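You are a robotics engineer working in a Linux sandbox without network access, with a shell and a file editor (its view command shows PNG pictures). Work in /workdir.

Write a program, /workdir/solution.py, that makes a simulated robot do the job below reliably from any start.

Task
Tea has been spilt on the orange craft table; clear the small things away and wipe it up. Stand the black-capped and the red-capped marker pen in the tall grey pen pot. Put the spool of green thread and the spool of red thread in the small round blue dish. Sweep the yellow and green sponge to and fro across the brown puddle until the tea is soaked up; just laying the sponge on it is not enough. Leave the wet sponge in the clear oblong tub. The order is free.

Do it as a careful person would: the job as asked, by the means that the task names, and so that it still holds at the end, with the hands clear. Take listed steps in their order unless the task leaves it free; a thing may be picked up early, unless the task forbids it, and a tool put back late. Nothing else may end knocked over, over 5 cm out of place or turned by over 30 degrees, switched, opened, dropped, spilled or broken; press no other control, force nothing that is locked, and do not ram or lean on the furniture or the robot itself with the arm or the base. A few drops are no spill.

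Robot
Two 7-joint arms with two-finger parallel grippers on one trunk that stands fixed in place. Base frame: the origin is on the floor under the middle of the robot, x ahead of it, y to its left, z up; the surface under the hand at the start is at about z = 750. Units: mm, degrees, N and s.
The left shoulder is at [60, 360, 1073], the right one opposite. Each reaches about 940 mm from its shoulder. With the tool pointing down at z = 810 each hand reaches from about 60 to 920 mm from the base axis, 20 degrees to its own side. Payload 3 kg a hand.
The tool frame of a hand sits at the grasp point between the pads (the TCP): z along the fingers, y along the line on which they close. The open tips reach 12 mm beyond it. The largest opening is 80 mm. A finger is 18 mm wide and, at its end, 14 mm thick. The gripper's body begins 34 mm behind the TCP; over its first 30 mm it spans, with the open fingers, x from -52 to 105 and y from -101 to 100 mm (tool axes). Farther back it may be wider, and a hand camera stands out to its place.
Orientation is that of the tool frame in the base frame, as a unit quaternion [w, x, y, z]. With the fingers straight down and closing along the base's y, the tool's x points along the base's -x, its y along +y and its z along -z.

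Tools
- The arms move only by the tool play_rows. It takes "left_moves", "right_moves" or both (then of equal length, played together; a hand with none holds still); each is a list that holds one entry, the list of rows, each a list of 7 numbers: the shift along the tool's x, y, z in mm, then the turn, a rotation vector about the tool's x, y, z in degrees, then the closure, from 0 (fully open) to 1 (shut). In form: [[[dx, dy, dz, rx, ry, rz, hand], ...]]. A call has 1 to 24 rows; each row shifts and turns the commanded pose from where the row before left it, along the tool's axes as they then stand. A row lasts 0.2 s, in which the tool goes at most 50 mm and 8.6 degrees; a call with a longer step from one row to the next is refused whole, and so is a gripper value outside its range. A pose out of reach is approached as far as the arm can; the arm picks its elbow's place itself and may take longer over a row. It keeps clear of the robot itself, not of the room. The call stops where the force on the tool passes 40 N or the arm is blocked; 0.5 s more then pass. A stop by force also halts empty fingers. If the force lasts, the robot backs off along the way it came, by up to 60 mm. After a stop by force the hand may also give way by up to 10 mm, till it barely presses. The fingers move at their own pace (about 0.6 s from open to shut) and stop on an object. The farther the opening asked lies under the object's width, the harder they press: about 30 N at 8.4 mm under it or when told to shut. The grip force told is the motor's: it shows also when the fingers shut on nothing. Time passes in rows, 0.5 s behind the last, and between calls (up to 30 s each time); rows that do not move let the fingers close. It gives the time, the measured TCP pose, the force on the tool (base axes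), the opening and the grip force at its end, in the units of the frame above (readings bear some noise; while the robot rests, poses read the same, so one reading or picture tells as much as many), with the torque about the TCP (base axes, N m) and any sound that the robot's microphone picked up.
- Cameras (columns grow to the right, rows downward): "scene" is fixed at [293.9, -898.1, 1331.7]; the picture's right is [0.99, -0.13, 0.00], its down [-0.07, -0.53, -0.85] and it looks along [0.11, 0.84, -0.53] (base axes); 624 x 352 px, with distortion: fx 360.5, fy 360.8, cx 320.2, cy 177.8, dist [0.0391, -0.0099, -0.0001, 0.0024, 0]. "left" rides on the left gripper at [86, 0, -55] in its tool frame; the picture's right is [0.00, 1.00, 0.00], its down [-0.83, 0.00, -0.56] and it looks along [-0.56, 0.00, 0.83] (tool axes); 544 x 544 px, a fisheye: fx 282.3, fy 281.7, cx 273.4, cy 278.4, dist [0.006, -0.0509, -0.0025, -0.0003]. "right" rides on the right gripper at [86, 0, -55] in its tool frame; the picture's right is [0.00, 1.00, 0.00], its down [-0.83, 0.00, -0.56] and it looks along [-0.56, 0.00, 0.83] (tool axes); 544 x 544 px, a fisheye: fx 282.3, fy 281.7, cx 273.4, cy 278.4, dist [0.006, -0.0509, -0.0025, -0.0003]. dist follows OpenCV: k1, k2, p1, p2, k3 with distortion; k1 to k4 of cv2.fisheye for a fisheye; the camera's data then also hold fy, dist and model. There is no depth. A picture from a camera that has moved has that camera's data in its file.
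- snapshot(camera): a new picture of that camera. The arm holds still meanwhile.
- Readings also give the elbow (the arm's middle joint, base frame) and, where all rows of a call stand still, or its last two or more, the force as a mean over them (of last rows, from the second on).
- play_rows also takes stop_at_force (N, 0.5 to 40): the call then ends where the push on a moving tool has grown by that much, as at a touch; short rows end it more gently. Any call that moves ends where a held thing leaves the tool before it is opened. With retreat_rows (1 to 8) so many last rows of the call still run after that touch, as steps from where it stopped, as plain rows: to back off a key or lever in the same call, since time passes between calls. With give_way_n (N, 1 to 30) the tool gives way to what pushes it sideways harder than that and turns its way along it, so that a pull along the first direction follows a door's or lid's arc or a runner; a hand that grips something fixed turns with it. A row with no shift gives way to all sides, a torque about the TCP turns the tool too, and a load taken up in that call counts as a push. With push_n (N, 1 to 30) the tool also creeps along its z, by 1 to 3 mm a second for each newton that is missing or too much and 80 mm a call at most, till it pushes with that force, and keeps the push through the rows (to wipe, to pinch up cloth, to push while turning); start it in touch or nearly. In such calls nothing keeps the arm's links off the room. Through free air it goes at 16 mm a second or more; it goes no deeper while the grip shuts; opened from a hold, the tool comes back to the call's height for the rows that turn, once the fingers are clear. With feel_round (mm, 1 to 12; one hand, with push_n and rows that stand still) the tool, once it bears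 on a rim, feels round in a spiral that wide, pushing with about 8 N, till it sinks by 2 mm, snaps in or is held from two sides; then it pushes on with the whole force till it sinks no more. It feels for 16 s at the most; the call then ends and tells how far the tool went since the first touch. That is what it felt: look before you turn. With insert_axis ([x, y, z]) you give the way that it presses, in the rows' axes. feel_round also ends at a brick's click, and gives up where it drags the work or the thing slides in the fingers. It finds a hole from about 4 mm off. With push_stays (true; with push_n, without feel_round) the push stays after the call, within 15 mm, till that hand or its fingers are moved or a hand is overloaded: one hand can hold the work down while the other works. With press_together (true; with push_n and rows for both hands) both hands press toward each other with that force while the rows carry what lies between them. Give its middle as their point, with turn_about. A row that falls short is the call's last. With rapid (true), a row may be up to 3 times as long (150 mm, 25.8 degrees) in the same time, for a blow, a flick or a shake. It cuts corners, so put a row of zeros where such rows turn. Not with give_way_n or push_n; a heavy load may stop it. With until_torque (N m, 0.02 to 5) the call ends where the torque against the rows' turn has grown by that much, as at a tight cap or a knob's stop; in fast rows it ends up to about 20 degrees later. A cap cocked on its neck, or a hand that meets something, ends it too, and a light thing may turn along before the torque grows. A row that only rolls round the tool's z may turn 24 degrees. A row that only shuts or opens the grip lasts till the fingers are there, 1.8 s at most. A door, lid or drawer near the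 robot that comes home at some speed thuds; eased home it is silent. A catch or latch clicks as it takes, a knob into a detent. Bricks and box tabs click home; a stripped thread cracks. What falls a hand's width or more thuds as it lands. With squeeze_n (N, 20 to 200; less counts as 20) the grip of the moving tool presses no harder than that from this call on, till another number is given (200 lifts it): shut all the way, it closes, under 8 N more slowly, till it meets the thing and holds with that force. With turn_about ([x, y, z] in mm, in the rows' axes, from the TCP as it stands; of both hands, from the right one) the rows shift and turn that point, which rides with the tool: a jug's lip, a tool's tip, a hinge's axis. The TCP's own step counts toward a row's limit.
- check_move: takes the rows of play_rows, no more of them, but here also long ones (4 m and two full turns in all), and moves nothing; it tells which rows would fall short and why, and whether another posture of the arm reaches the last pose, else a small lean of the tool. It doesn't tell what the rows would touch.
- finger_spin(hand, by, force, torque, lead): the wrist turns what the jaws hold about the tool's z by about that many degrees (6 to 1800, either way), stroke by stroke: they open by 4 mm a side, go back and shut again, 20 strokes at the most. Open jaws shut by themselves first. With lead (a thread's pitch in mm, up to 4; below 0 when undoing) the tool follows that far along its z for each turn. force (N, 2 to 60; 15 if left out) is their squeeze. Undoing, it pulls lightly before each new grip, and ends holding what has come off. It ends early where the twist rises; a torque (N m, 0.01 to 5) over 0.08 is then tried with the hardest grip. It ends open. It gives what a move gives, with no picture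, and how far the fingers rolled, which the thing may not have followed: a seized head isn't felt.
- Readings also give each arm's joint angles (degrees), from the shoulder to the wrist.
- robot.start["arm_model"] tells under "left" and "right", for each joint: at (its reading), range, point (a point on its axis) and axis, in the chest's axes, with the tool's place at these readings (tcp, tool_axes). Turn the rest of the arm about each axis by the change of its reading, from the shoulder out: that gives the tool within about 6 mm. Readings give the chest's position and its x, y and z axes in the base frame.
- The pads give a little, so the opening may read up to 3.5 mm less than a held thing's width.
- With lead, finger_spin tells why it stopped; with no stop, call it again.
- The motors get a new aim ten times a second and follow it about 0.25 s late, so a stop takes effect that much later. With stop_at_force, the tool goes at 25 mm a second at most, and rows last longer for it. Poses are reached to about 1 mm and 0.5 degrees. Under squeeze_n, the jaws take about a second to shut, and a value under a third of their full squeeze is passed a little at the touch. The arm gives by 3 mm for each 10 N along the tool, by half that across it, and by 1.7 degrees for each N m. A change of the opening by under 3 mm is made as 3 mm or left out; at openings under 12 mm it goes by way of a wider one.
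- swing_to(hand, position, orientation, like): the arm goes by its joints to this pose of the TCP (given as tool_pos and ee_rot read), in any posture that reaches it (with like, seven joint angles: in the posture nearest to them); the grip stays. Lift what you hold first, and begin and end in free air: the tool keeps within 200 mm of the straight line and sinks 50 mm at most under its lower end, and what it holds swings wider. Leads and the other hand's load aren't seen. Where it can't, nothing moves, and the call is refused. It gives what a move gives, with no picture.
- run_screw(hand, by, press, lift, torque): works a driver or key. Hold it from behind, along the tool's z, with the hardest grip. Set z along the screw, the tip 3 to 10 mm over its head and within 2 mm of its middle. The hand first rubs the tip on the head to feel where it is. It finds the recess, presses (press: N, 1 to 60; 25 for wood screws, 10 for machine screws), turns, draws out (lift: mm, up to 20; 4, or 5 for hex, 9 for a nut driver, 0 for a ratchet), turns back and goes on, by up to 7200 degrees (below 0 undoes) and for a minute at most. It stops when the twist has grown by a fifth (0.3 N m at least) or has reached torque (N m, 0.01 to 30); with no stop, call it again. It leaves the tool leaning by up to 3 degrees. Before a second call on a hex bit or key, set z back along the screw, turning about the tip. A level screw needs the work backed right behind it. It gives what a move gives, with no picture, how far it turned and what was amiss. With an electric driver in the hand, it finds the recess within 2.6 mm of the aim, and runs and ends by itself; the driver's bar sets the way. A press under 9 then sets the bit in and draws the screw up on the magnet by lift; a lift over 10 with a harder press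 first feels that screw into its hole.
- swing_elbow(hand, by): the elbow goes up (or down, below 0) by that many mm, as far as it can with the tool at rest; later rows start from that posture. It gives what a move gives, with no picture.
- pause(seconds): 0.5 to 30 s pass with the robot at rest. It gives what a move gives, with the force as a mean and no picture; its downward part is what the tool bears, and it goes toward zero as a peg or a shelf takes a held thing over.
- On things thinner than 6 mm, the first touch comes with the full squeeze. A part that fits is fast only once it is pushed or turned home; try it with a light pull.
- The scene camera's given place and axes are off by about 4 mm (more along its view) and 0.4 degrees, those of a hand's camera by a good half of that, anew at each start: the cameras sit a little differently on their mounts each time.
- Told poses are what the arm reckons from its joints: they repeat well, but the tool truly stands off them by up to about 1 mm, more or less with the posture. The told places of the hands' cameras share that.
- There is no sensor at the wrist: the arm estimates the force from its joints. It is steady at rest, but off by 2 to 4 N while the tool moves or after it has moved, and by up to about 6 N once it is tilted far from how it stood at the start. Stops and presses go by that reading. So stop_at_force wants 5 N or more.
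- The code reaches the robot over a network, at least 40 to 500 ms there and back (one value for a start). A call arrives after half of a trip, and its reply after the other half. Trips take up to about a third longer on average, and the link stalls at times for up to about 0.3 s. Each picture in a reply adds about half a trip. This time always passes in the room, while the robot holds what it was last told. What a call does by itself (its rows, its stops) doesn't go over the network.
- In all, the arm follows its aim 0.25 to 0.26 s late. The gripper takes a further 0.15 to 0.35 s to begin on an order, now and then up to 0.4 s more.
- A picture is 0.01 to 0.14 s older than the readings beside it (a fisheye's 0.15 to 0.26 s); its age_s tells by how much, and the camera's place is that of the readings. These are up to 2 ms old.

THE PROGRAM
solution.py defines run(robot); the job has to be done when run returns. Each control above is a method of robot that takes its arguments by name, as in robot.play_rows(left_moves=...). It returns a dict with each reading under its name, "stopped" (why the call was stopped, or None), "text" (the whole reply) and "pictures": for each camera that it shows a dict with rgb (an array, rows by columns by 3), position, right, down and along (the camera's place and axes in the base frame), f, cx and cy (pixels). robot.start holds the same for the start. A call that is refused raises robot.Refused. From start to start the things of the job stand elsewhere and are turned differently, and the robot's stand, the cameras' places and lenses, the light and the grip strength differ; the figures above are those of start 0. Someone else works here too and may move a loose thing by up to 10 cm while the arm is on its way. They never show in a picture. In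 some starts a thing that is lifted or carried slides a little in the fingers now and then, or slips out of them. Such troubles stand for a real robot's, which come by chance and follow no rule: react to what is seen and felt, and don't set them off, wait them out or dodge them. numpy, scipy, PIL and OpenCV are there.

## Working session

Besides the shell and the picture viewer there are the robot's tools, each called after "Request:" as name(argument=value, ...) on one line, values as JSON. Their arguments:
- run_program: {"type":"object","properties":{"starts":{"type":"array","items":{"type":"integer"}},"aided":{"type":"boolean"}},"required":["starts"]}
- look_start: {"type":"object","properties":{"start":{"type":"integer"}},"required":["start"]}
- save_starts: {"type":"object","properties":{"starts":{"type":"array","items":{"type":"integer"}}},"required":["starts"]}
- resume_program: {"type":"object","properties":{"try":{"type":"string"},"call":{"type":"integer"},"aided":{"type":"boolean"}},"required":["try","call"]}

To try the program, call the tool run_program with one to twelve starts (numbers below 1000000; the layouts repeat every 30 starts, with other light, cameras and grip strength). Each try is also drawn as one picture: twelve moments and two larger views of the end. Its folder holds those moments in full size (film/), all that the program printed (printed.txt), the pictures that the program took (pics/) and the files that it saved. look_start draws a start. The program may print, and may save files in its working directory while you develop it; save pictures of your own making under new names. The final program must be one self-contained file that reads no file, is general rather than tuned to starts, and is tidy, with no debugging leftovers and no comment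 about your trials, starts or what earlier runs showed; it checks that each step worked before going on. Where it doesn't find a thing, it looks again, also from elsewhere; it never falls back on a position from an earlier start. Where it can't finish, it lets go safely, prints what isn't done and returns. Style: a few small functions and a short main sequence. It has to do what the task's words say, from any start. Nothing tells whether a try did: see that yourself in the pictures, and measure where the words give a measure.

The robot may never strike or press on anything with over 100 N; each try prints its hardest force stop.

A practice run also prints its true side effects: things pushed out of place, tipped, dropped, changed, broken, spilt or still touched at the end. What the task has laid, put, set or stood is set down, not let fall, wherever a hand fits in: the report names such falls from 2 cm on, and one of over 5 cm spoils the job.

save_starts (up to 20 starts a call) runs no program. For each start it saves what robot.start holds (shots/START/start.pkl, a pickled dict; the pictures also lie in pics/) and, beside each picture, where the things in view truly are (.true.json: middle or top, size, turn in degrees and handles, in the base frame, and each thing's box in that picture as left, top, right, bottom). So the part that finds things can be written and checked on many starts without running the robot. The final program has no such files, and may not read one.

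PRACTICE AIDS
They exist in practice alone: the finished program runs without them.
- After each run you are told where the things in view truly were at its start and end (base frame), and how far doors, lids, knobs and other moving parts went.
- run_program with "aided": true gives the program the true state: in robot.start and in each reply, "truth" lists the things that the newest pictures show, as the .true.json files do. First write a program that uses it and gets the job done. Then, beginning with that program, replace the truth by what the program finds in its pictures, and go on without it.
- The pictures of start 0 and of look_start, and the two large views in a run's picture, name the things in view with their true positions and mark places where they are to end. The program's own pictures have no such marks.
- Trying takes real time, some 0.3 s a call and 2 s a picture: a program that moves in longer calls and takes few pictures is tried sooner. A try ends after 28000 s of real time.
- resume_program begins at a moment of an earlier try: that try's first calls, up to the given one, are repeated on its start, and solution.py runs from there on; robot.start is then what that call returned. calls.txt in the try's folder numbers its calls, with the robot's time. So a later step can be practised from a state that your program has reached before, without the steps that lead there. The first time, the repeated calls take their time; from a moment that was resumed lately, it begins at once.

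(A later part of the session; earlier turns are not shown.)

```bash
cd /workdir; ls; wc -l src/*; cat src/a_base.py src/b_see.py
```

```text
dev
pics
runs
shots
solution.py
src
src_v1
src_v2
start0
view
  178 src/a_base.py
  326 src/b_see.py
  238 src/c_plan.py
  251 src/d_rig.py
  221 src/e_job.py
 1214 total
"""Clear the pens and spools off the craft table, wipe up the tea and leave the sponge in the tub.

Units are mm, degrees and N; poses are 4x4 matrices in the robot's base frame.
"""
from collections import namedtuple
from contextlib import suppress
from itertools import groupby, islice, product

import cv2
import numpy as np
from scipy.optimize import minimize
from scipy.spatial import KDTree
from scipy.spatial.transform import Rotation

TABLE = 750.0
SIDE = {"left": 1, "right": -1}
OTHER = {"left": "right", "right": "left"}
UP = np.array([0.0, 0.0, 1.0])
NOTHING = np.zeros((0, 3))


class Setback(Exception):
    """A step did not work; the table has to be looked at again."""


class OutOfReach(Setback):
    """The hand has no free way to do the step."""


# ---------------------------------------------------------------- geometry

def shift(x=0.0, y=0.0, z=0.0):
    pose = np.eye(4)
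    pose[:3, 3] = x, y, z
    return pose


def turn(x=0.0, y=0.0, z=0.0):
    """The turn by a rotation vector."""
    pose = np.eye(4)
    pose[:3, :3] = cv2.Rodrigues(np.radians([x, y, z], dtype=float))[0]
    return pose


def turned(pose, rotation):
    """The pose turned where it is, about the base's axes."""
    result = rotation @ pose
    result[:3, 3] = pose[:3, 3]
    return result


def raised(pose, height):
    return shift(z=max(height - pose[2, 3], 0)) @ pose


def facing(yaw, tilt=0.0):
    """A tool that points down with its camera behind it, then is tilted forward (which lowers the camera)."""
    return turn(z=yaw) @ turn(y=180 - tilt)


def apply(pose, points):
    return points @ pose[:3, :3].T + pose[:3, 3]


def unit(vectors):
    return vectors / (np.linalg.norm(vectors, axis=-1, keepdims=True) + 1e-9)


def heading(vector):
    return np.degrees(np.arctan2(vector[1], vector[0]))


def gap(a, b):
    """The level distance between two poses."""
    return np.linalg.norm(a[:2, 3] - b[:2, 3])


def angle_between(a, b):
    return np.degrees(np.arccos(np.clip((np.sum(a[:3, :3] * b[:3, :3]) - 1) / 2, -1, 1)))


def ramp(value, zero, one):
    return np.clip((value - zero) / (one - zero), 0, 1)


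def level_grid(low, high, step):
    return np.dstack(np.meshgrid(np.arange(low[0], high[0], step), np.arange(low[1], high[1], step), indexing="ij"))


def at_level(points, z):
    return np.concatenate([points, np.full((*points.shape[:-1], 1), z)], axis=-1)


def rim_points(polygon, count):
    """Evenly spaced points along a polygon, the outward normals there, and their spacing."""
    closed = np.vstack([polygon, polygon[:1]])
    edges = np.diff(closed, axis=0)
    run = np.r_[0, np.cumsum(np.linalg.norm(edges, axis=1))]
    at = np.arange(count) * run[-1] / count
    points = np.c_[np.interp(at, run, closed[:, 0]), np.interp(at, run, closed[:, 1])]
    along = unit(edges[np.searchsorted(run[:-1], at, side="right") - 1])
    return points, np.c_[along[:, 1], -along[:, 0]], run[-1] / count


def within(polygon, points):
    edges = np.roll(polygon, -1, axis=0) - polygon
    normals = np.c_[edges[:, 1], -edges[:, 0]]
    return np.all(points @ normals.T <= np.sum(polygon * normals, axis=1), axis=-1)


def ring(radius, z, length=0.0, width=0.0):
    """A level circle or, with a length and a width, a rectangle with corners of that radius."""
    angle = np.radians(np.arange(3.75, 360, 7.5))
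    circle = np.c_[np.cos(angle), np.sin(angle)]
    polygon = radius * circle + np.sign(circle) * np.maximum(np.array([length, width]) / 2 - radius, 0)
    return at_level(rim_points(polygon, 48)[0], z)


def rod(radius, low, high):
    return ring(radius, low), ring(radius, high)


# ---------------------------------------------------------------- the things and the hand

# parts: convex bodies, each a colour and two rings of points, the most telling one first;
# rests: how the thing can lie on a level floor, each with the turn about the vertical after which it looks the same;
# box: what it takes up in the hand.
Model = namedtuple("Model", "parts rests box")
Box = namedtuple("Box", "pose half rounding")
LYING = turn(y=90)


def pen_model(cap):
    parts = [(cap, *rod(9, 20, 66.5)), ("white", *rod(8.5, -59.5, 20))]
    return Model(parts, [(shift(z=9) @ LYING, 360)], Box(shift(), (9, 9, 67.5), 8))


def spool_model(thread, flange):
    parts = [(thread, *rod(12, -18, 18)), (flange, *rod(14, 18, 21.5)), (flange, *rod(14, -21.5, -18))]
    return Model(parts, [(shift(z=21.5), 0), (shift(z=14) @ LYING, 180)], Box(shift(), (14, 14, 21.5), 11))


MODELS = {
    "pot": Model([("grey", *rod(41, -49, -41)), ("veil", *rod(41, -49, 49))],
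                 [(shift(z=49), 0)], Box(shift(), (40, 40, 49), 0)),
    "dish": Model([("grey", *rod(44, 22.5, 23)), ("blue", ring(40, -23), ring(44, 21))],
                  [(shift(z=23), 0)], Box(shift(), (44, 44, 23), 0)),
    "tub": Model([("veil", ring(16, -30, 144, 74), ring(21, 30, 162, 90))],
                 [(shift(z=30.5), 180)], Box(shift(), (81, 45, 30.5), 0)),
    "black pen": pen_model("black"),
    "red pen": pen_model("red"),
    "green spool": spool_model("green", "tan"),
    "red spool": spool_model("red", "white"),
    "sponge": Model([("green", ring(7, 9, 93, 61), ring(7, 16, 93, 61)),
                     ("yellow", ring(7, -16, 93, 61), ring(7, 9, 93, 61))],
                    [(shift(z=16), 180), (shift(z=16) @ turn(x=180), 180)], Box(shift(), (47, 31, 16), 5)),
}
HOME = {"black pen": "pot", "red pen": "pot", "green spool": "dish", "red spool": "dish", "sponge": "tub"}
FLOOR = {"pot": TABLE + 4, "dish": TABLE + 7.7, "tub": TABLE + 4}
RIM = {"pot": TABLE + 98, "dish": TABLE + 46, "tub": TABLE + 61}


def hand_boxes(opening):
    """The fingers, the gripper's body, its camera and the flange, in the tool's frame."""
    boxes = []
    for side in (1, -1):
        boxes += [Box(shift(0, side * (opening / 2 + 7), 4), (9, 7, 8), 1),
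                  Box(shift(0, side * (opening / 2 + 14), -11) @ turn(x=side * 33), (9.5, 5.5, 12), 1),
                  Box(shift(0, side * (opening / 2 + 18), -28), (10.5, 8.5, 7), 1)]
    return boxes + [Box(shift(0, 0, -68), (27, 101, 34), 10),
                    Box(shift(-38, 0, -63), (14, 21, 19), 1),
                    Box(shift(94, 0, -64) @ turn(y=-34), (16, 16, 16), 1),
                    Box(shift(55, 0, -80) @ turn(y=-22), (32, 7, 7), 3),
                    Box(shift(0, 0, -185), (48, 48, 85), 40)]


def box_of(name, pose):
    return MODELS[name].box._replace(pose=pose)


# ---------------------------------------------------------------- seeing

CAMERA_MOUNT = shift(85.5, 0, -54.5) @ turn(y=-34.25) @ turn(z=90)
PAD_CORNER = np.array([9, 49.1, -4.3])
PROBES = np.array([-3.5, -2.0, -0.8, 0.8, 2.0, 3.5])
ACROSS = -np.sign(PROBES) / 3
BOX_CELLS = np.array([np.add(cell, corner) / 2 - 1 for cell in product(range(4), repeat=3)
                      for corner in product(range(2), repeat=3)])


def colour_maps(rgb):
    """How much each pixel has of each colour, from 0 to 1, judged against the table's own orange."""
    light = np.log(cv2.GaussianBlur(rgb.astype(np.float32), (0, 0), 0.7) + 4)
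    sample = light[20:340:3, ::3].reshape(-1, 3)
    red_green, green_blue = sample[:, 0] - sample[:, 1], sample[:, 1] - sample[:, 2]
    orange = (abs(red_green - 0.55) < 0.2) & (green_blue > 0.45) & (sample[:, 0] > 4.2)
    table = np.median(sample[orange], axis=0) if orange.sum() > 200 else np.log([187, 111, 59])
    r, g, b = np.moveaxis(light - table.astype(np.float32), 2, 0)
    rg, gb = r - g, g - b
    pale = -(rg + gb) / 1.2
    neutral = ramp(abs(gb - rg + 0.15), 0.42, 0.24) * ramp(pale, 1.45, 1.25)
    return {
        "table": ramp(np.hypot(rg - 0.04, gb - 0.06), 0.32, 0.2) * ramp(r, -1.3, -1.0),
        "white": neutral * ramp(pale, 0.5, 0.8) * ramp(g, -0.25, 0.05),
        "grey": neutral * ramp(pale, 0.6, 0.9) * ramp(r, -1.3, -0.9),
        "veil": neutral * ramp(pale, 0.12, 0.45) * ramp(r, -1.1, -0.75),
        "black": neutral * ramp(pale - r / 2, 0.6, 0.95) * ramp(r, -0.5, -0.9),
        "tan": ramp(np.hypot(rg + 0.31, gb + 0.33), 0.3, 0.14) * ramp(g, -0.2, 0.1) * ramp(gb - rg, -0.2, -0.1),
        "red": ramp(rg - gb, 0.4, 0.8) * ramp(rg, -0.1, 0.1),
        "green": ramp(gb - rg, 0.2, 0.5) * ramp(-rg - r / 4, 0.55, 0.8),
        "yellow": ramp(np.hypot(rg + 0.32, gb), 0.24, 0.13),
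        "blue": ramp(-gb, 0.72, 0.92),
        "shade": np.dstack([r, g, b]),
    }


class View:
    """One picture of a hand's fisheye camera."""

    def __init__(self, picture, opening, eye_in_tool):
        self.picture = picture
        self.axes = np.array([picture["right"], picture["down"], picture["along"]])
        camera = shift(*picture["position"])
        camera[:3, :3] = Rotation.from_matrix(self.axes.T).as_matrix()
        self.tool = camera @ np.linalg.inv(CAMERA_MOUNT)
        self.eye = apply(self.tool, eye_in_tool)
        self.colours = colour_maps(picture["rgb"])
        rows, columns = np.indices(picture["rgb"].shape[:2])
        off_centre = np.hypot(columns - picture["cx"], rows - picture["cy"])
        self.colours["seen"] = (off_centre < picture["f"]).astype(np.float32)
        for box in hand_boxes(opening)[:7]:
            self.hide(box._replace(pose=self.tool @ box.pose), 2)

    def pixels(self, points):
        x, y, z = np.moveaxis((points - self.eye) @ self.axes.T, -1, 0)
        radius = np.hypot(x, y) + 1e-9
        angle = np.minimum(np.arctan2(radius, z), 1.35)
        scale = angle * np.polyval([*self.picture["dist"][::-1], 1], angle ** 2) / radius
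        return np.stack([x * scale * self.picture["f"] + self.picture["cx"],
                         y * scale * self.picture["fy"] + self.picture["cy"]], axis=-1).astype(np.float32)

    def read(self, colour, pixels):
        return cv2.remap(self.colours[colour], pixels, None, cv2.INTER_LINEAR)

    def sees(self, pose):
        return self.read("seen", self.pixels(pose[None, None, :3, 3]))[0, 0] > 0.5

    def hide(self, box, margin):
        """Mark the pixels of a box as not seen."""
        for cell in self.pixels(apply(box.pose, BOX_CELLS * np.add(box.half, margin))).reshape(-1, 8, 2):
            cv2.fillConvexPoly(self.colours["seen"], cv2.convexHull(cell.round().astype(np.int32)), 0)

    def match(self, name, pose):
        """For each part of a thing: the contrast of its colour summed along its outline, and that outline's length."""
        distance = np.linalg.norm(pose[:3, 3] - self.eye)
        ahead = (pose[:3, 3] - self.eye) / distance
        right = unit(np.cross(self.axes[1], ahead))
        plane = np.array([right, np.cross(ahead, right)])
        parts = [(colour, apply(pose, np.vstack(rings)) - self.eye) for colour, *rings in MODELS[name].parts]
        result, in_front = np.zeros((len(parts), 2)), []
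        for i in np.argsort([np.linalg.norm(rays.mean(axis=0)) for _, rays in parts]):
            colour, rays = parts[i]
            cast = rays @ plane.T * (distance / np.maximum(rays @ ahead, 5))[:, None]
            outline = cv2.convexHull(cast.astype(np.float32))[:, 0].astype(float)
            rim, normals, spacing = rim_points(outline, 80)
            probes = rim[:, None] + normals[:, None] * np.clip(distance / 200, 0.6, 2) * PROBES[:, None]
            pixels = self.pixels(pose[:3, 3] + probes @ plane)
            usable = self.read("seen", pixels).min(axis=1) * spacing
            for cover in in_front:
                usable = usable * ~within(cover, probes[:, 0])
            amount, shade = self.read(colour, pixels), self.read("shade", pixels)
            edge = np.linalg.norm(ACROSS @ shade, axis=1) / (np.linalg.norm(np.diff(shade, axis=1), axis=2).sum(axis=1) + 0.15)
            contrast = np.maximum(amount @ ACROSS, (colour != "veil") * amount[:, :2].mean(axis=1) * edge)
            result[i] = contrast @ usable, usable.sum()
            if colour != "veil":
                in_front.append(outline)
        return result


def pad_corner(view, side):
    """Where the corner between a black pad and its grey finger shows on the plane of the finger's near side."""
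    grid = level_grid((30, -24), (60, 17), 0.2) * (side, 1)
    points = np.dstack([np.full(grid.shape[:2], PAD_CORNER[0]), grid])
    light = cv2.remap(view.picture["rgb"][..., 1], view.pixels(apply(view.tool, points)), None, cv2.INTER_CUBIC)
    y, z = np.moveaxis(level_grid((-13, -13), (13.1, 13.1), 0.2), 2, 0)
    on_side, on_slope = (z > 2) & (z < 12), (y + z < -2) & (y + z > -13)
    across = np.where(on_side, y, np.where(on_slope, (y - z) / np.sqrt(2), 99))
    score = cv2.filter2D(light.astype(np.float32), -1, (across * np.exp(-across ** 2 / 1.2)).astype(np.float32))
    return points[np.unravel_index(score.argmax(), score.shape)]


def true_eye(picture):
    """Where a hand's camera really sits in the tool's frame, judged by where the open pads show."""
    nominal = CAMERA_MOUNT[:3, 3]
    view = View(picture, 80, nominal)
    weight, target = 0, 0
    for side in (1, -1):
        ray = unit(pad_corner(view, side) - nominal)
        off_ray = np.eye(3) - np.outer(ray, ray)
        weight, target = weight + off_ray, target + off_ray @ (PAD_CORNER * (1, side, 1))
    eye = np.linalg.solve(weight, target)
    return eye if np.linalg.norm(eye - nominal) < 12 else nominal


def nearest_views(views, pose):
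    return sorted(views, key=lambda view: (not view.sees(pose), np.linalg.norm(view.eye - pose[:3, 3])))[:3]


def likeness(views, name, pose):
    """From 0 to 1, how well the views show the thing at this pose."""
    contrast, length = sum(view.match(name, pose) for view in views).sum(axis=0)
    return contrast / (length + 25)


def is_shown(views, name, pose, least, telling=-np.inf):
    """Whether the thing shows at this pose with each colour in its place, and with that much of its telling part."""
    found = sum(view.match(name, pose) for view in nearest_views(views, pose))
    colours = np.array([part[0] for part in MODELS[name].parts])
    contrast, length = np.array([found[colours == colour].sum(axis=0) for colour in set(colours)]).T
    return found[0, 0] > telling and contrast.sum() > least * (length.sum() + 25) and all(contrast > least / 2 * length - 8)


def refine(views, name, vary, steps, stiffness=0.0):
    """The best pose of the family vary(*numbers), searched from zeros by the given steps."""
    def misfit(numbers):
        return stiffness * np.linalg.norm(numbers) - likeness(views, name, vary(*numbers))

    simplex = np.vstack([np.zeros(len(steps)), np.diag(steps)])
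    options = {"initial_simplex": simplex, "xatol": 0.2, "fatol": 1e-3, "maxfev": 50 * len(steps)}
    return vary(*minimize(misfit, simplex[0], method="Nelder-Mead", options=options).x)


def plan_views(views, colour, grid, level):
    """For each view, the colour on a level grid and how well each place is seen."""
    points = at_level(grid, level)
    values, weights = [], []
    for view in views:
        pixels = view.pixels(points)
        values.append(view.read(colour, pixels))
        weights.append(view.read("seen", pixels) * (300 / np.linalg.norm(points - view.eye, axis=2)) ** 3)
    return np.array(values), np.array(weights)


def plan_map(views, colour, grid, level):
    values, weights = plan_views(views, colour, grid, level)
    return ((values * weights).sum(axis=0) / (weights.sum(axis=0) + 1e-3)).astype(np.float32)


def depth_in(mask, step):
    """How far inside the mask each cell lies."""
    return cv2.distanceTransform(mask.astype(np.uint8), cv2.DIST_L2, 5).clip(max=1e4) * step


def stencil(points, step):
    """A filter that answers to the points' footprint against its surroundings."""
    reach = int(np.linalg.norm(points[:, :2], axis=1).max() / step) + 8
    inside = np.zeros((2 * reach + 1, 2 * reach + 1), np.uint8)
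    corners = np.round((points[:, 1::-1] / step + reach) * 16).astype(np.int32)
    cv2.fillConvexPoly(inside, cv2.convexHull(corners), 1, shift=4)
    around = abs(depth_in(inside == 0, step) - 12) < 6
    return (inside / inside.sum() - around / around.sum()).astype(np.float32)


def rough_poses(views, name, rest, period, low, high):
    """The three places in a level region where the thing's colours fit best."""
    step = 3.0
    grid = level_grid(np.subtract(low, 100), np.add(high, 100), step)
    parts = [(colour, apply(rest, np.vstack(rings))) for colour, *rings in MODELS[name].parts[:2]]
    maps = [plan_map(views, colour, grid, points[:, 2].max() - 5 if colour == "veil" else points[:, 2].mean())
            for colour, points in parts]
    yaws = np.arange(0, max(period, 1), 10)
    scores = np.array([sum(np.sqrt(cv2.filter2D(plan, -1, stencil(apply(turn(z=yaw), points), step)).clip(0))
                           for plan, (_, points) in zip(maps, parts)) for yaw in yaws])
    score = np.where(np.all((grid >= low) & (grid <= high), axis=2), scores.max(axis=0), -1)
    for _ in range(3):
        cell = np.unravel_index(score.argmax(), score.shape)
        if score[cell] > 0.35:
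            yield shift(*grid[cell]) @ turn(z=yaws[scores[:, cell[0], cell[1]].argmax()]) @ rest
        score[np.linalg.norm(grid - grid[cell], axis=2) < max(MODELS[name].box.half)] = -1


def settle(views, name, guess):
    """The guess slid and turned on its floor to where it fits best."""
    return refine(nearest_views(views, guess), name,
                  lambda x, y, yaw: shift(x, y) @ turned(guess, turn(z=yaw)), [3, 3, 4])


def resting_poses(views, name, low, high, floor=TABLE):
    """Where in a region the thing may be resting on a level floor."""
    return [settle(views, name, guess) for rest, period in MODELS[name].rests
            for guess in rough_poses(views, name, shift(z=floor) @ rest, period, low, high)]


def leaning_pose(views, name, pot):
    """How the pen may be standing in the pot."""
    def lean(foot, top, flip):
        axis = unit(np.r_[top - foot, 90])
        tip = unit(np.cross(UP, axis)) * np.degrees(np.arccos(axis[2]))
        return shift(*(pot[:2, 3] + foot), FLOOR["pot"] + 4) @ turn(*tip) @ shift(z=67.5) @ turn(x=flip)

    views = nearest_views(views, pot)
    wall = ring(27, 0)[::2, :2]
    guesses = [(wall[i], wall[(i + across) % 24], flip)
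               for i, across, flip in product(range(24), (0, 4, 8, 10, 11, 12, 13, 14, 16, 20), (0, 180))]
    foot, top, flip = max(guesses, key=lambda guess: likeness(views, name, lean(*guess)))
    return refine(views, name, lambda a, b, c, d: lean(foot + (a, b), top + (c, d), flip), [3, 3, 3, 3])


def poses_at_home(views, name, home):
    """How the thing may be resting in its container."""
    if "pen" in name:
        return [leaning_pose(views, name, home)]
    return resting_poses(views, name, home[:2, 3] - 27, home[:2, 3] + 27, FLOOR[HOME[name]])


def held_pose(view, name, grip):
    """Where the held thing shows in the tool's frame; between the pads it can slide and swivel."""
    def vary(x, z, angle):
        return view.tool @ shift(x, 0, z) @ turn(y=angle) @ grip

    slides = product(range(-12, 13, 4), range(-12, 13, 4), range(-24, 25, 8))
    x, z, angle = max(slides, key=lambda slide: likeness([view], name, vary(*slide)) - 0.004 * np.linalg.norm(slide))
    pose = refine([view], name, lambda a, b, c: vary(x + a, z + b, angle + c), [2, 2, 4], stiffness=0.002)
    return np.linalg.inv(view.tool) @ pose if is_shown([view], name, pose, 0.3) else None


def largest_patch(mask):
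    _, labels, stats, _ = cv2.connectedComponentsWithStats(mask.astype(np.uint8))
    return labels == 1 + stats[1:, cv2.CC_STAT_AREA].argmax() if mask.any() else mask


def filled_hull(mask):
    hull = np.zeros(mask.shape, np.uint8)
    if mask.any():
        cv2.fillConvexPoly(hull, cv2.convexHull(cv2.findNonZero(mask.astype(np.uint8))), 1)
    return hull > 0


def columns(tops):
    """The points and the upright lines under them, which a hand coming down has to keep off."""
    points = np.vstack([tops - drop * UP for drop in range(0, 150, 12)])
    points = points[points[:, 2] > TABLE]
    return points[np.unique(np.round(points / (2.5, 2.5, 6)), axis=0, return_index=True)[1]]


def map_table(views):
    """Places well inside the table's edges, and the surface of whatever stands on it in these views."""
    step = 4.0
    grid = level_grid((130, -950), (1150, 950), step)

    def bare_and_seen(level):
        values, weights = plan_views(views, "table", grid, level)
        return np.any((values > 0.5) & (weights > 0.04), axis=0), np.any(weights > 0.04, axis=0)

    bare, seen = bare_and_seen(TABLE + 3)
    table = filled_hull(largest_patch(bare))
    covered = depth_in(depth_in(table & seen & ~bare, step) <= 6, step) <= 6
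    bare, seen = bare_and_seen(TABLE + 40)
    depth = depth_in((depth_in(~covered, step) < 35) & seen & ~bare, step)
    covered |= depth > 0
    broad = depth_in(depth < 75, step) < 115
    rounded = 48 + np.sqrt(50 ** 2 - np.maximum(50 - depth, 0) ** 2)
    height = np.where(depth == 0, 25, np.where(broad, np.minimum(38 + 0.8 * depth, 78), rounded))
    tops = np.dstack([grid, TABLE + height])
    rim = covered & (depth < 9)
    clutter = np.vstack([columns(tops[::2, ::2][rim[::2, ::2]]), tops[::3, ::3][covered[::3, ::3]]])
    return grid[::10, ::10][depth_in(table, step)[::10, ::10] > 65], clutter


def table_shades(views, grid):
    """Where the bare table shows on the grid, and how bright it is there in red, green and blue."""
    shades, weights = plan_views(views, "shade", grid, TABLE)
    shade = np.sum(shades * weights[..., None], axis=0) / (weights.sum(axis=0)[..., None] + 1e-3)
    return plan_map(views, "table", grid, TABLE) > 0.4, shade.astype(np.float32)


def find_puddle(views):
    """Spots that cover the biggest brown stain."""
    step = 2.0
    grid = level_grid((150, -450), (1000, 550), step)
    bare, shade = table_shades(views, grid)
    brown = bare & (shade[..., 0] < -0.11) & (cv2.GaussianBlur(shade[..., 0] - shade[..., 2], (0, 0), 1.5) > 0.08)
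    puddle = filled_hull(largest_patch(depth_in(depth_in(brown, step) <= 2.5, step) <= 2.5))
    return grid[::3, ::3][(depth_in(~puddle, step) < 7)[::3, ::3]]


def find_stains(view, puddle):
    """Spots that cover the tea left where the puddle was; unlike a shadow, it has crisp edges or glints."""
    step = 1.5
    grid = level_grid(puddle.min(axis=0) - 70, puddle.max(axis=0) + 70, step)
    pixels = view.pixels(at_level(grid, TABLE))
    shade, seen = view.read("shade", pixels), view.read("seen", pixels) > 0.5
    bare = (view.read("table", pixels) > 0.4) & (shade[..., 0] > -0.65)
    bright = ~bare & (shade[..., 2] > 0)
    glints = bright & (depth_in(depth_in(bright, step) < 10, step) > 25)

    def slope(blur):
        return np.hypot(*np.gradient(cv2.GaussianBlur(shade[..., :2].mean(axis=2), (0, 0), blur / step), step))

    near = KDTree(puddle).query(grid)[0] < 40
    edges = near & (slope(1.5) - slope(6) > 0.012) & (depth_in(seen & (bare | glints), step) > 7)
    edges &= cv2.blur(edges.astype(np.float32), (7, 7)) > 0.2
    stains = depth_in(depth_in(~edges, step) < 20, step) > 14
    return grid[::4, ::4][stains[::4, ::4]]
```

```bash
cd /workdir; cat src/c_plan.py src/d_rig.py
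```

```text
# ---------------------------------------------------------------- planning

# A place for the tool: how little it is liked, its pose, how wide the fingers are open there,
# and how far the hand may reach into the cautious outlines of other things.
Option = namedtuple("Option", "cost pose opening leeway", defaults=[0])
Wrist = namedtuple("Wrist", "centre spare bend twist roll")
Stroke = namedtuple("Stroke", "yaw start end swept off_middle")


def shoulder(hand):
    return np.array([60.0, 360 * SIDE[hand], 1073])


def wrist_at(hand, pose):
    """With the elbow up: the wrist's centre, the reach to spare, and the last three joint angles."""
    axis = pose[:3, 2]
    behind = pose[:3, 3] - 207 * axis - shoulder(hand)
    centre = behind - 88 * unit(behind * (1, 1, 0))
    for _ in range(3):
        span = np.linalg.norm(centre)
        line = centre / span
        slope = np.arccos(np.clip((span ** 2 + 393 ** 2 - 327 ** 2) / (2 * span * 393), -1, 1)) + np.radians(12)
        forearm = line * np.cos(slope) + unit(line * line[2] - UP) * np.sin(slope)
        back = unit(axis * (forearm @ axis) - forearm)
        centre = behind + 88 * back
    twist = np.degrees(np.arccos(unit(axis - forearm * (forearm @ axis)) @ unit(forearm * forearm[2] - UP)))
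    roll = SIDE[hand] * heading([back @ pose[:3, 0], back @ pose[:3, 1]])
    return Wrist(centre + shoulder(hand), 719 - np.linalg.norm(centre), np.degrees(np.arccos(forearm @ axis)),
                 twist, (roll + 225) % 360 - 225)


def strain(hand, pose):
    """A cost that grows as the arm nears its limits; infinite beyond them."""
    wrist = wrist_at(hand, pose)
    margins = np.array([wrist.spare + 2, wrist.bend - 12, 165 - wrist.bend, 125 - wrist.twist,
                        wrist.roll + 200, 110 - wrist.roll])
    return np.inf if margins.min() < 0 else 30 * np.sum(ramp(margins, 30, 0) ** 2)


def clearances(boxes, pose, points):
    """For each box that rides on the pose, its distance from the points and its height over the table."""
    near = points[np.linalg.norm(points[:, :2] - pose[:2, 3], axis=1) < 330]
    local = ((np.vstack([near, [0, 0, 0]]) - pose[:3, 3]) @ pose[:3, :3]).T.astype(np.float32)
    result = []
    for box in boxes:
        core = np.subtract(box.half, box.rounding)
        outside = abs(box.pose[:3, :3].T @ (local - box.pose[:3, 3:])) - core[:, None]
        distance = np.sqrt((np.maximum(outside, 0) ** 2).sum(axis=0)) + np.minimum(outside.max(axis=0), 0)
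        place = pose @ box.pose
        result.append(np.array([distance.min(), place[2, 3] - abs(place[2, :3]) @ core - TABLE]) - box.rounding)
    return np.array(result).T


def moving_boxes(hand, pose, opening, load):
    """The hand, the wrist and the held thing as boxes in the tool's frame."""
    wrist = Box(shift(*apply(np.linalg.inv(pose), wrist_at(hand, pose).centre)), (62, 62, 62), 62)
    return hand_boxes(opening) + [wrist] + ([box_of(*load)] if load else [])


def crowding(hand, option, load, obstacles):
    """A cost that grows as the hand nears other things; infinite where it would hit them or the table."""
    boxes = moving_boxes(hand, option.pose, option.opening, load)
    room, height = clearances(boxes, option.pose, obstacles)
    if room.min() < 1 - option.leeway or height[:6].min() < 1 or height[6:12].min() < 6:
        return np.inf
    return np.sum(40 * ramp(room, 18, 0) ** 3 + 200 * ramp(room, 0, -10)) + 10 * np.sum(ramp(height[6:12], 18, 0) ** 2)


def ranked(hand, options, load, obstacles, sequel):
    """The options that can be had, the best first; sequel tells what an option costs the step after it."""
    waiting = sorted((option._replace(cost=option.cost + strain(hand, option.pose)) for option in options),
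                     key=lambda option: option.cost)
    ready = []
    for option in waiting + [Option(np.inf, None, None)]:
        ready.sort(key=lambda other: other.cost)
        while ready and ready[0].cost < option.cost:
            yield ready.pop(0)
        if option.cost == np.inf:
            return
        ready.append(option._replace(cost=option.cost + crowding(hand, option, load, obstacles) + sequel(option)))


def skin(name, pose):
    """Points on a thing's surface and under it."""
    rings = [low + (high - low) * share for _, low, high in MODELS[name].parts for share in np.linspace(0, 1, 9)]
    return columns(apply(pose, np.vstack(rings)))


def lean_and_yaw(pose):
    lean = unit(np.cross(pose[:3, 2], UP)) * np.degrees(np.arccos(np.clip(-pose[2, 2], -1, 1)))
    return np.r_[pose[:3, 3], lean[:2], heading(-(turn(*-lean) @ pose)[:2, 0])]


def sweep(hand, start, goal, roll_now):
    """Poses from start to goal, turning the way round that the wrist allows."""
    first, last = lean_and_yaw(start), lean_and_yaw(goal)
    expected = (SIDE[hand] * (wrist_at(hand, goal).roll - roll_now)
                + heading(last[:3] - shoulder(hand)) - heading(first[:3] - shoulder(hand)))
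    last[5] += 360 * np.round((first[5] + expected - last[5]) / 360)
    count = 2 + int(np.max(abs(last - first) / (45, 45, 45, 10, 10, 20)))
    return [shift(*state[:3]) @ turn(*state[3:5]) @ facing(state[5]) for state in np.linspace(first, last, count)]


def row(before, after, opening):
    step = np.linalg.inv(before) @ after
    return [*step[:3, 3], *Rotation.from_matrix(step[:3, :3]).as_rotvec(degrees=True), 1 - opening / 80]


def split(poses, step):
    """The poses with as many between them as keeps each step short enough for a row."""
    result = poses[:1]
    for before, after in zip(poses, poses[1:]):
        change = np.array(row(before, after, 0))
        count = 1 + int(max(np.linalg.norm(change[:3]) / step, np.linalg.norm(change[3:6]) / 8))
        result += [before @ shift(*change[:3] * i / count) @ turn(*change[3:6] * i / count) for i in range(1, count + 1)]
    return result


def pad_at(point, orientation):
    """The pose of that orientation which has the middle of the pads at the point."""
    return shift(*point) @ orientation @ shift(z=-4)


def rod_grasps(rod_pose, end, along, tilts, openings):
    """Across a lying rod, that far from its middle towards one end, as deep as the table allows."""
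    top = end * rod_pose[:3, 2]
    for tilt, roll, opening in product(tilts, (0, -5, 5, -9, 9), openings):
        pose = shift(*rod_pose[:3, 3] + along * top) @ turn(*roll * top) @ facing(heading(top), tilt)
        height = clearances(hand_boxes(opening)[:6], pose, NOTHING)[1].min()
        back = turn(*roll * top)[:3, 2]
        cost = 0.5 * abs(tilt - tilts[0]) + 5 * abs(roll) + 10 * (opening < openings[0])
        yield Option(cost, shift(*back * (2 - height) / back[2]) @ pose, opening)


def pen_grasps(pen):
    """By the cap, with the hand leaning back so that it can stand the pen up; other grasps only serve to move it."""
    yield from rod_grasps(pen, 1, 47, (-40, -50, -28), (46, 32))
    for end, along, tilts in ((1, 35, (0, -15, 15)), (-1, 10, (0, -15, -30, -45, 15))):
        for option in rod_grasps(pen, end, along, tilts, (46, 32)):
            yield option._replace(cost=option.cost + 55)


def spool_grasps(spool):
    """By a flange, as the thread clings to the pads; a lying spool so that it can be stood up."""
    if abs(spool[2, 2]) < 0.7:
        for end in (1, -1):
            yield from rod_grasps(spool, end, -19.5, (24, 14), (54, 42))
    else:
        for yaw, tilt, opening in product(range(0, 360, 15), (0, -15, -28, -40), (58, 42)):
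            yield Option(0.6 * abs(tilt) + 10 * (opening < 50), pad_at(spool[:3, 3] + 19.5 * UP, facing(yaw, tilt)), opening)


def sponge_grasps(sponge, tilt, along=0, height=4):
    """Across the sponge's width, best with that tilt, that far from its middle and that high over it."""
    for end, lean, roll, (rise, opening) in product((1, -1), (0, -25, -36), (0, -7, 7), ((height, 80), (10, 72))):
        ahead = end * sponge[:3, 0]
        pose = pad_at(sponge[:3, 3] - along * ahead + rise * UP, turn(*roll * ahead) @ facing(heading(ahead), lean))
        yield Option(3 * abs(lean - tilt) + 8 * abs(roll) + 5 * (80 - opening), pose, opening)


def upright_tilt(grip):
    """The tool's tilt at which the held thing's axis is upright, with its longer part down."""
    down = grip[:3, 2] * np.sign(grip[:3, 2] @ (grip[:3, 3] + (-4, 0, 22)))
    return heading([down[2], down[0]])


def can_stand(name, grip):
    """Whether the thing is held so that it can go into its container: a pen by its cap, and the hand not too flat."""
    if "pen" in name:
        return grip[:3, 2] @ grip[:3, 3] < -25 and upright_tilt(grip) < 68
    return abs(upright_tilt(grip)) < 50


def set_down(load, orientation, place, floor, rim=TABLE + 2):
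    """The tool's pose with the held thing over the place, down on the floor or as near it as the fingers get over the rim."""
    pose = shift(*place - (orientation @ load[1])[:2, 3], TABLE) @ orientation
    heights = TABLE + clearances([box_of(*load), *hand_boxes(40)[:6]], pose, NOTHING)[1]
    return shift(z=max(floor - heights[0], rim - heights[1:].min())) @ pose


def pot_places(load, pot):
    """The pen leans a little away from the hand, across the pot's middle or beside the other pen."""
    spots = [(14, 2, 0), *product((5, 11), (-8, 2, 10), (-22, -14, 14, 22)), *product([3], (-22, -14, 14, 22), [0])]
    for yaw, (lean, along, across) in product(range(0, 360, 15), spots):
        place = apply(pot @ turn(z=yaw - heading(pot[:2, 0])), np.array([along, across, 0]))[:2]
        pose = set_down(load, facing(yaw, upright_tilt(load[1]) - lean), place, FLOOR["pot"] - 2, RIM["pot"] + 5)
        yield Option(0.5 * abs(lean - 14) + 0.5 * abs(across), pose, 32)


def dish_places(load, dish):
    """Off the middle, to leave room for both spools, or else onto a lying one; the fingers stay over the rim."""
    for yaw, offset in product(range(0, 360, 15), (-17.5, 17.5, -20.5, 20.5)):
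        place = dish[:2, 3] + offset * turn(z=yaw)[:2, 0]
        pose = set_down(load, facing(yaw, upright_tilt(load[1])), place, FLOOR["dish"], RIM["dish"] + 1.5)
        yield Option(6 * (abs(offset) - 17.5), pose, 40)
        yield Option(300, shift(z=24) @ pose, 40)


def tub_places(load, tub):
    """The fingers do not fit in the tub: the sponge goes in at a slant, far end first, with them over the rim."""
    for end, slant in product((1, -1), (40, 33, 47)):
        ahead = end * tub[:2, 0]
        orientation = facing(heading(ahead), upright_tilt(load[1]) - slant)
        yield Option(abs(slant - 40), set_down(load, orientation, tub[:2, 3] + 12 * ahead, FLOOR["tub"], RIM["tub"] + 3), 76)


def table_places(load, spots, tea, obstacles):
    """Dry and roomy spots: a pen lies there, a spool stands and the sponge lies flat."""
    name, grip = load
    tilt = upright_tilt(grip) - 90 if "pen" in name else max(upright_tilt(grip), -66)
    wet, room = (KDTree(np.vstack([points[:, :2], [0, 0]])).query(spots)[0] for points in (tea, obstacles))
    for yaw in range(0, 360, 30):
        pose = set_down(load, facing(yaw, tilt), np.zeros(2), TABLE - 1)
        for spot, cost in zip(spots, 160 * ramp(wet, 80, 0) + 70 * ramp(room, 140, 0)):
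            yield Option(cost, shift(*spot) @ pose, 80 if name == "sponge" else 44)


def strokes_over(hand, load, tea, obstacles):
    """Straight strokes that the sponge can make across the tea: the yaw, the two ends, and which tea each sweeps."""
    for yaw in range(0, 360, 30):
        frame = turn(z=yaw)[:2, :2]
        flat = set_down(load, facing(yaw, upright_tilt(load[1])), np.zeros(2), TABLE - 3)
        across, along = (tea @ frame).T
        for lane in np.arange(across.min() - 25, across.max() + 25, 12):
            in_lane = abs(across - lane) < 36
            if not in_lane.any():
                continue
            stops = np.arange(along[in_lane].min() - 35, along[in_lane].max() + 45, 12)
            poses = [shift(*frame @ (lane, stop)) @ flat for stop in stops]
            free = [strain(hand, pose) < 18
                    and clearances(moving_boxes(hand, pose, 50, load), pose, obstacles)[0].min() > 7 for pose in poses]
            for is_free, run in groupby(range(len(stops)), free.__getitem__):
                first, *_, last = 2 * list(run)
                if is_free and last - first >= 3:
                    swept = in_lane & (along > stops[first] - 24) & (along < stops[last] + 24)
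                    yield Stroke(yaw, poses[first], poses[last], swept, abs(across - lane))


# ---------------------------------------------------------------- the robot

# The opening to ask for, and the widths between which the fingers stop when they have the thing.
GRIPS = {"pen": (0, 10, 25), "spool": (0, 12, 33), "sponge": (47, 40, 60)}
SURVEY = [(560, 170, 1100), (700, 330, 1080), (480, 480, 1100)]
SECOND_SURVEY = [(380, 140, 1030), (660, 90, 1030), (640, 600, 1030), (400, 560, 1030)]
WHOLE_TABLE = (130, -900), (1050, 900)


def kind(name):
    return name.split()[-1]


def hand_for(pose):
    return "left" if pose[1, 3] > 0 else "right"


def is_near(a, b, distance, angle):
    return np.linalg.norm(a[:3, 3] - b[:3, 3]) < distance and angle_between(a, b) < angle


class Rig:
    """The two arms, and what each holds: the thing's name and its pose in the tool's frame."""

    def __init__(self, robot):
        self.robot = robot
        self.state = dict(robot.start)
        self.eyes = {hand: true_eye(robot.start["pictures"][hand]) for hand in SIDE}
        self.offset = dict.fromkeys(SIDE, np.zeros(3))
        self.opening = dict.fromkeys(SIDE, 80)
        self.load = dict.fromkeys(SIDE)

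    def call(self, control, **arguments):
        try:
            return getattr(self.robot, control)(**arguments)
        except self.robot.Refused as refusal:
            raise Setback(f"the robot refused: {refusal}") from refusal

    def pose(self, hand):
        w, x, y, z = self.state[hand + "_ee_rot"]
        pose = shift(*self.state[hand + "_tool_pos"] + self.offset[hand])
        pose[:3, :3] = Rotation.from_quat([x, y, z, w]).as_matrix()
        return pose

    def rows(self, hand, poses):
        return [[float(value) for value in row(before, after, self.opening[hand])]
                for before, after in zip(poses, poses[1:])]

    def can_follow(self, hand, poses):
        rows = self.rows(hand, [self.pose(hand), *poses])
        return "fall short" not in self.call("check_move", **{hand + "_moves": [rows]})["text"]

    def play(self, hand, rows, **options):
        self.state.update(self.call("play_rows", **{hand + "_moves": [rows]}, **options))
        if self.load[hand] and not self.grips(hand, self.load[hand][0]):
            name, self.load[hand] = self.load[hand][0], None
            raise Setback(f"the {name} slipped out")

    def move(self, hand, poses, step=45, **options):
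        """Go through the poses; tells whether the hand got to the last one."""
        path = split([self.pose(hand), *poses], step)
        rows = self.rows(hand, path + path[-1:])
        for first in range(0, len(rows), 24):
            self.play(hand, rows[first:first + 24], **options)
            if self.state["stopped"]:
                break
        return is_near(self.pose(hand), path[-1], 5, 4)

    def lift(self, hand, by):
        self.move(hand, [shift(z=by) @ self.pose(hand)], step=20)

    def raise_elbow(self, hand):
        """The elbow creeps sideways over many moves, while the plans count on it being up."""
        if abs(self.state[hand + "_joint angles"][4]) > wrist_at(hand, self.pose(hand)).twist + 20:
            self.state.update(self.call("swing_elbow", hand=hand, by=200))

    def set_fingers(self, hand, opening):
        self.opening[hand] = opening
        self.play(hand, self.rows(hand, [shift()] * 4))

    def grips(self, hand, name):
        least, most = GRIPS[kind(name)][1:]
        return least < self.state[hand + "_width"] < most and self.state[hand + "_finger_force"] > 1

    def look(self, hand):
        """A new view; it also shows where a held pen or spool has slid to in the fingers."""
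        picture = self.call("snapshot", camera=hand)["pictures"][hand]
        view = View(picture, self.state[hand + "_width"], self.eyes[hand])
        self.offset[hand] = view.tool[:3, 3] - self.state[hand + "_tool_pos"]
        if self.load[hand]:
            name, grip = self.load[hand]
            seen = None if name == "sponge" else held_pose(view, name, grip)
            self.load[hand] = name, grip if seen is None else seen
            view.hide(box_of(name, view.tool @ self.load[hand][1]), 3)
        return view


class Workplace:
    """What is known of the table, and how to get about over it."""

    def __init__(self, rig):
        self.rig = rig
        self.things = {}
        self.spots, self.clutter = np.zeros((0, 2)), NOTHING
        self.puddle = np.zeros((0, 2))
        self.misses = []

    def obstacles(self, but=None):
        return np.vstack([self.clutter, *(skin(name, pose) for name, pose in self.things.items() if name != but)])

    def is_home(self, name):
        return name in self.things and HOME[name] in self.things and gap(self.things[name], self.things[HOME[name]]) < 42

    def route(self, hand, goal, obstacles):
        """The lowest way to the goal that keeps clear of everything."""
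        start, load = self.rig.pose(hand), self.rig.load[hand]
        if is_near(start, goal, 15, 6):
            return [goal]
        for height in np.arange(min(start[2, 3], goal[2, 3], 1080), 1100, 20):
            path = sweep(hand, raised(start, height), raised(goal, height), self.rig.state[hand + "_joint angles"][6])
            if all(clearances(moving_boxes(hand, pose, 80, load), pose, obstacles).min() > 22 for pose in path):
                break
        return path + [goal]

    def travel(self, hand, goal):
        for _ in range(2):
            if not is_near(self.rig.pose(hand), goal, 8, 4):
                self.rig.move(hand, self.route(hand, goal, self.obstacles()))
                self.rig.raise_elbow(hand)

    def go_to_post(self, hand, post):
        x, y, z = post
        self.travel(hand, shift(x, y * SIDE[hand], z) @ facing(0, -10))

    def park(self, hand):
        self.go_to_post(hand, SURVEY[-1])

    def note(self, name, pose):
        """A container takes along what is in it."""
        for content in HOME:
            if HOME[content] == name and self.is_home(content):
                self.things[content] = shift(*(pose - self.things[name])[:2, 3]) @ self.things[content]
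        self.things[name] = pose

    def find(self, views, name, low, high):
        """Note where the thing shows in a region; the less it is expected at a place, the better it has to show."""
        plain = 0.38 if name == "green spool" else 0.5  # tan flanges hardly stand out from the table
        guesses = [(pose, plain, 10) for pose in resting_poses(views, name, low, high)]
        home = self.things.get(HOME.get(name))
        if home is not None and np.all((low < home[:2, 3]) & (home[:2, 3] < high)):
            guesses += [(pose, 0.36, 10) for pose in poses_at_home(views, name, home)]
        if name in self.things:
            guesses.append((settle(views, name, self.things[name]), 0.36))
        shown = [guess[0] for guess in guesses if is_shown(views, name, *guess)]
        if shown:
            self.note(name, max(shown, key=lambda pose: likeness(nearest_views(views, pose), name, pose)))
        return bool(shown)

    def find_near(self, views, name, pose):
        return self.find(views, name, pose[:2, 3] - 140, pose[:2, 3] + 140)

    def hide_things(self, views):
        for view, (name, pose) in product(views, self.things.items()):
            view.hide(box_of(name, pose), 7)

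    def survey(self, posts=SURVEY):
        """With empty hands, find everything anew."""
        views, self.rig.opening = [], dict.fromkeys(SIDE, 80)
        self.park("right")
        for hand in SIDE:
            for post in posts:
                self.go_to_post(hand, post)
                views.append(self.rig.look(hand))
            self.park(hand)
        for name in MODELS:
            if not (self.find(views, name, *WHOLE_TABLE) or self.is_home(name)):
                self.things.pop(name, None)
        self.hide_things(views)
        if len(self.things) == len(MODELS) or not len(self.spots):
            self.spots, self.clutter = map_table(views)
        if not len(self.puddle):
            self.puddle = find_puddle(views[::len(posts)])

    def glance(self, hand, target):
        """Look again at a thing and at its neighbours; tells whether it still shows."""
        views, centre = [self.rig.look(hand)], self.things[target]
        found = self.find_near(views, target, centre)
        for name, pose in list(self.things.items()):
            if name != target and gap(pose, centre) < 280 and views[0].sees(pose) and not is_shown(views, name, pose, 0.2):
                self.find_near(views, name, pose)
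        return found

    def best_option(self, hand, options, hover, obstacles, sequel=lambda option: 0):
        """The best option that the arm can get to, and the way to the hovering pose over it."""
        now, load = self.rig.pose(hand), self.rig.load[hand]

        def with_effort(option):
            turning = angle_between(now, hover(option.pose))
            missed = sum(is_near(miss, option.pose, 10, 20) for miss in self.misses)
            return option._replace(cost=option.cost + 0.08 * turning + 8 * (turning > 6) + 30 * missed)

        for option in islice(ranked(hand, map(with_effort, options), load, obstacles, sequel), 25):
            route = self.route(hand, hover(option.pose), self.obstacles())
            if self.rig.can_follow(hand, route + descent(route[-1], option)):
                return option, route
        raise OutOfReach(f"the {hand} hand has no way there")

    def give_up(self, option, reason):
        """The next go will shun this option."""
        self.misses.append(option.pose)
        raise Setback(reason)

    def approach(self, hand, target, options, hover):
        """Hover over the best of the options for the target, until a look from there bears it out."""
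        for looks in range(6):
            obstacles = self.obstacles(but=None if self.rig.load[hand] else target)
            option, route = self.best_option(hand, options(self.things[target]), hover, obstacles)
            if looks and is_near(self.rig.pose(hand), route[-1], 15, 6):
                return option
            if not self.rig.move(hand, route):
                self.give_up(option, f"the way to the {target} was barred")
            if not self.glance(hand, target):
                self.give_up(option, f"the {target} is not where it was")
        raise Setback(f"the {target} does not stay put")

    def inspect(self, hand, name):
        """Look for a thing in and round its container, from here and then from other sides."""
        home, views = self.things[HOME[name]], []
        for yaw in (None, 0, 55, -55):
            if yaw is not None:
                yaw += heading(home[:3, 3] - shoulder(hand))
                self.travel(hand, shift(*home[:2, 3], home[2, 3] + 160) @ turn(z=yaw) @ shift(x=-35) @ facing(0, -10))
            views.append(self.rig.look(hand))
            self.find_near(views, HOME[name], home)
            if self.find_near(views, name, home):
                return

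    def tea_left(self, hand):
        """Look at the spill from close by."""
        x, y = self.puddle.mean(axis=0)
        self.travel(hand, shift(min(x + 40, 700), y, 1000) @ facing(0))
        view = self.rig.look(hand)
        self.hide_things([view])
        return find_stains(view, self.puddle)


def descent(hover, option):
    """From hovering, straight down to the option."""
    return [raised(option.pose, hover[2, 3]), option.pose]
```

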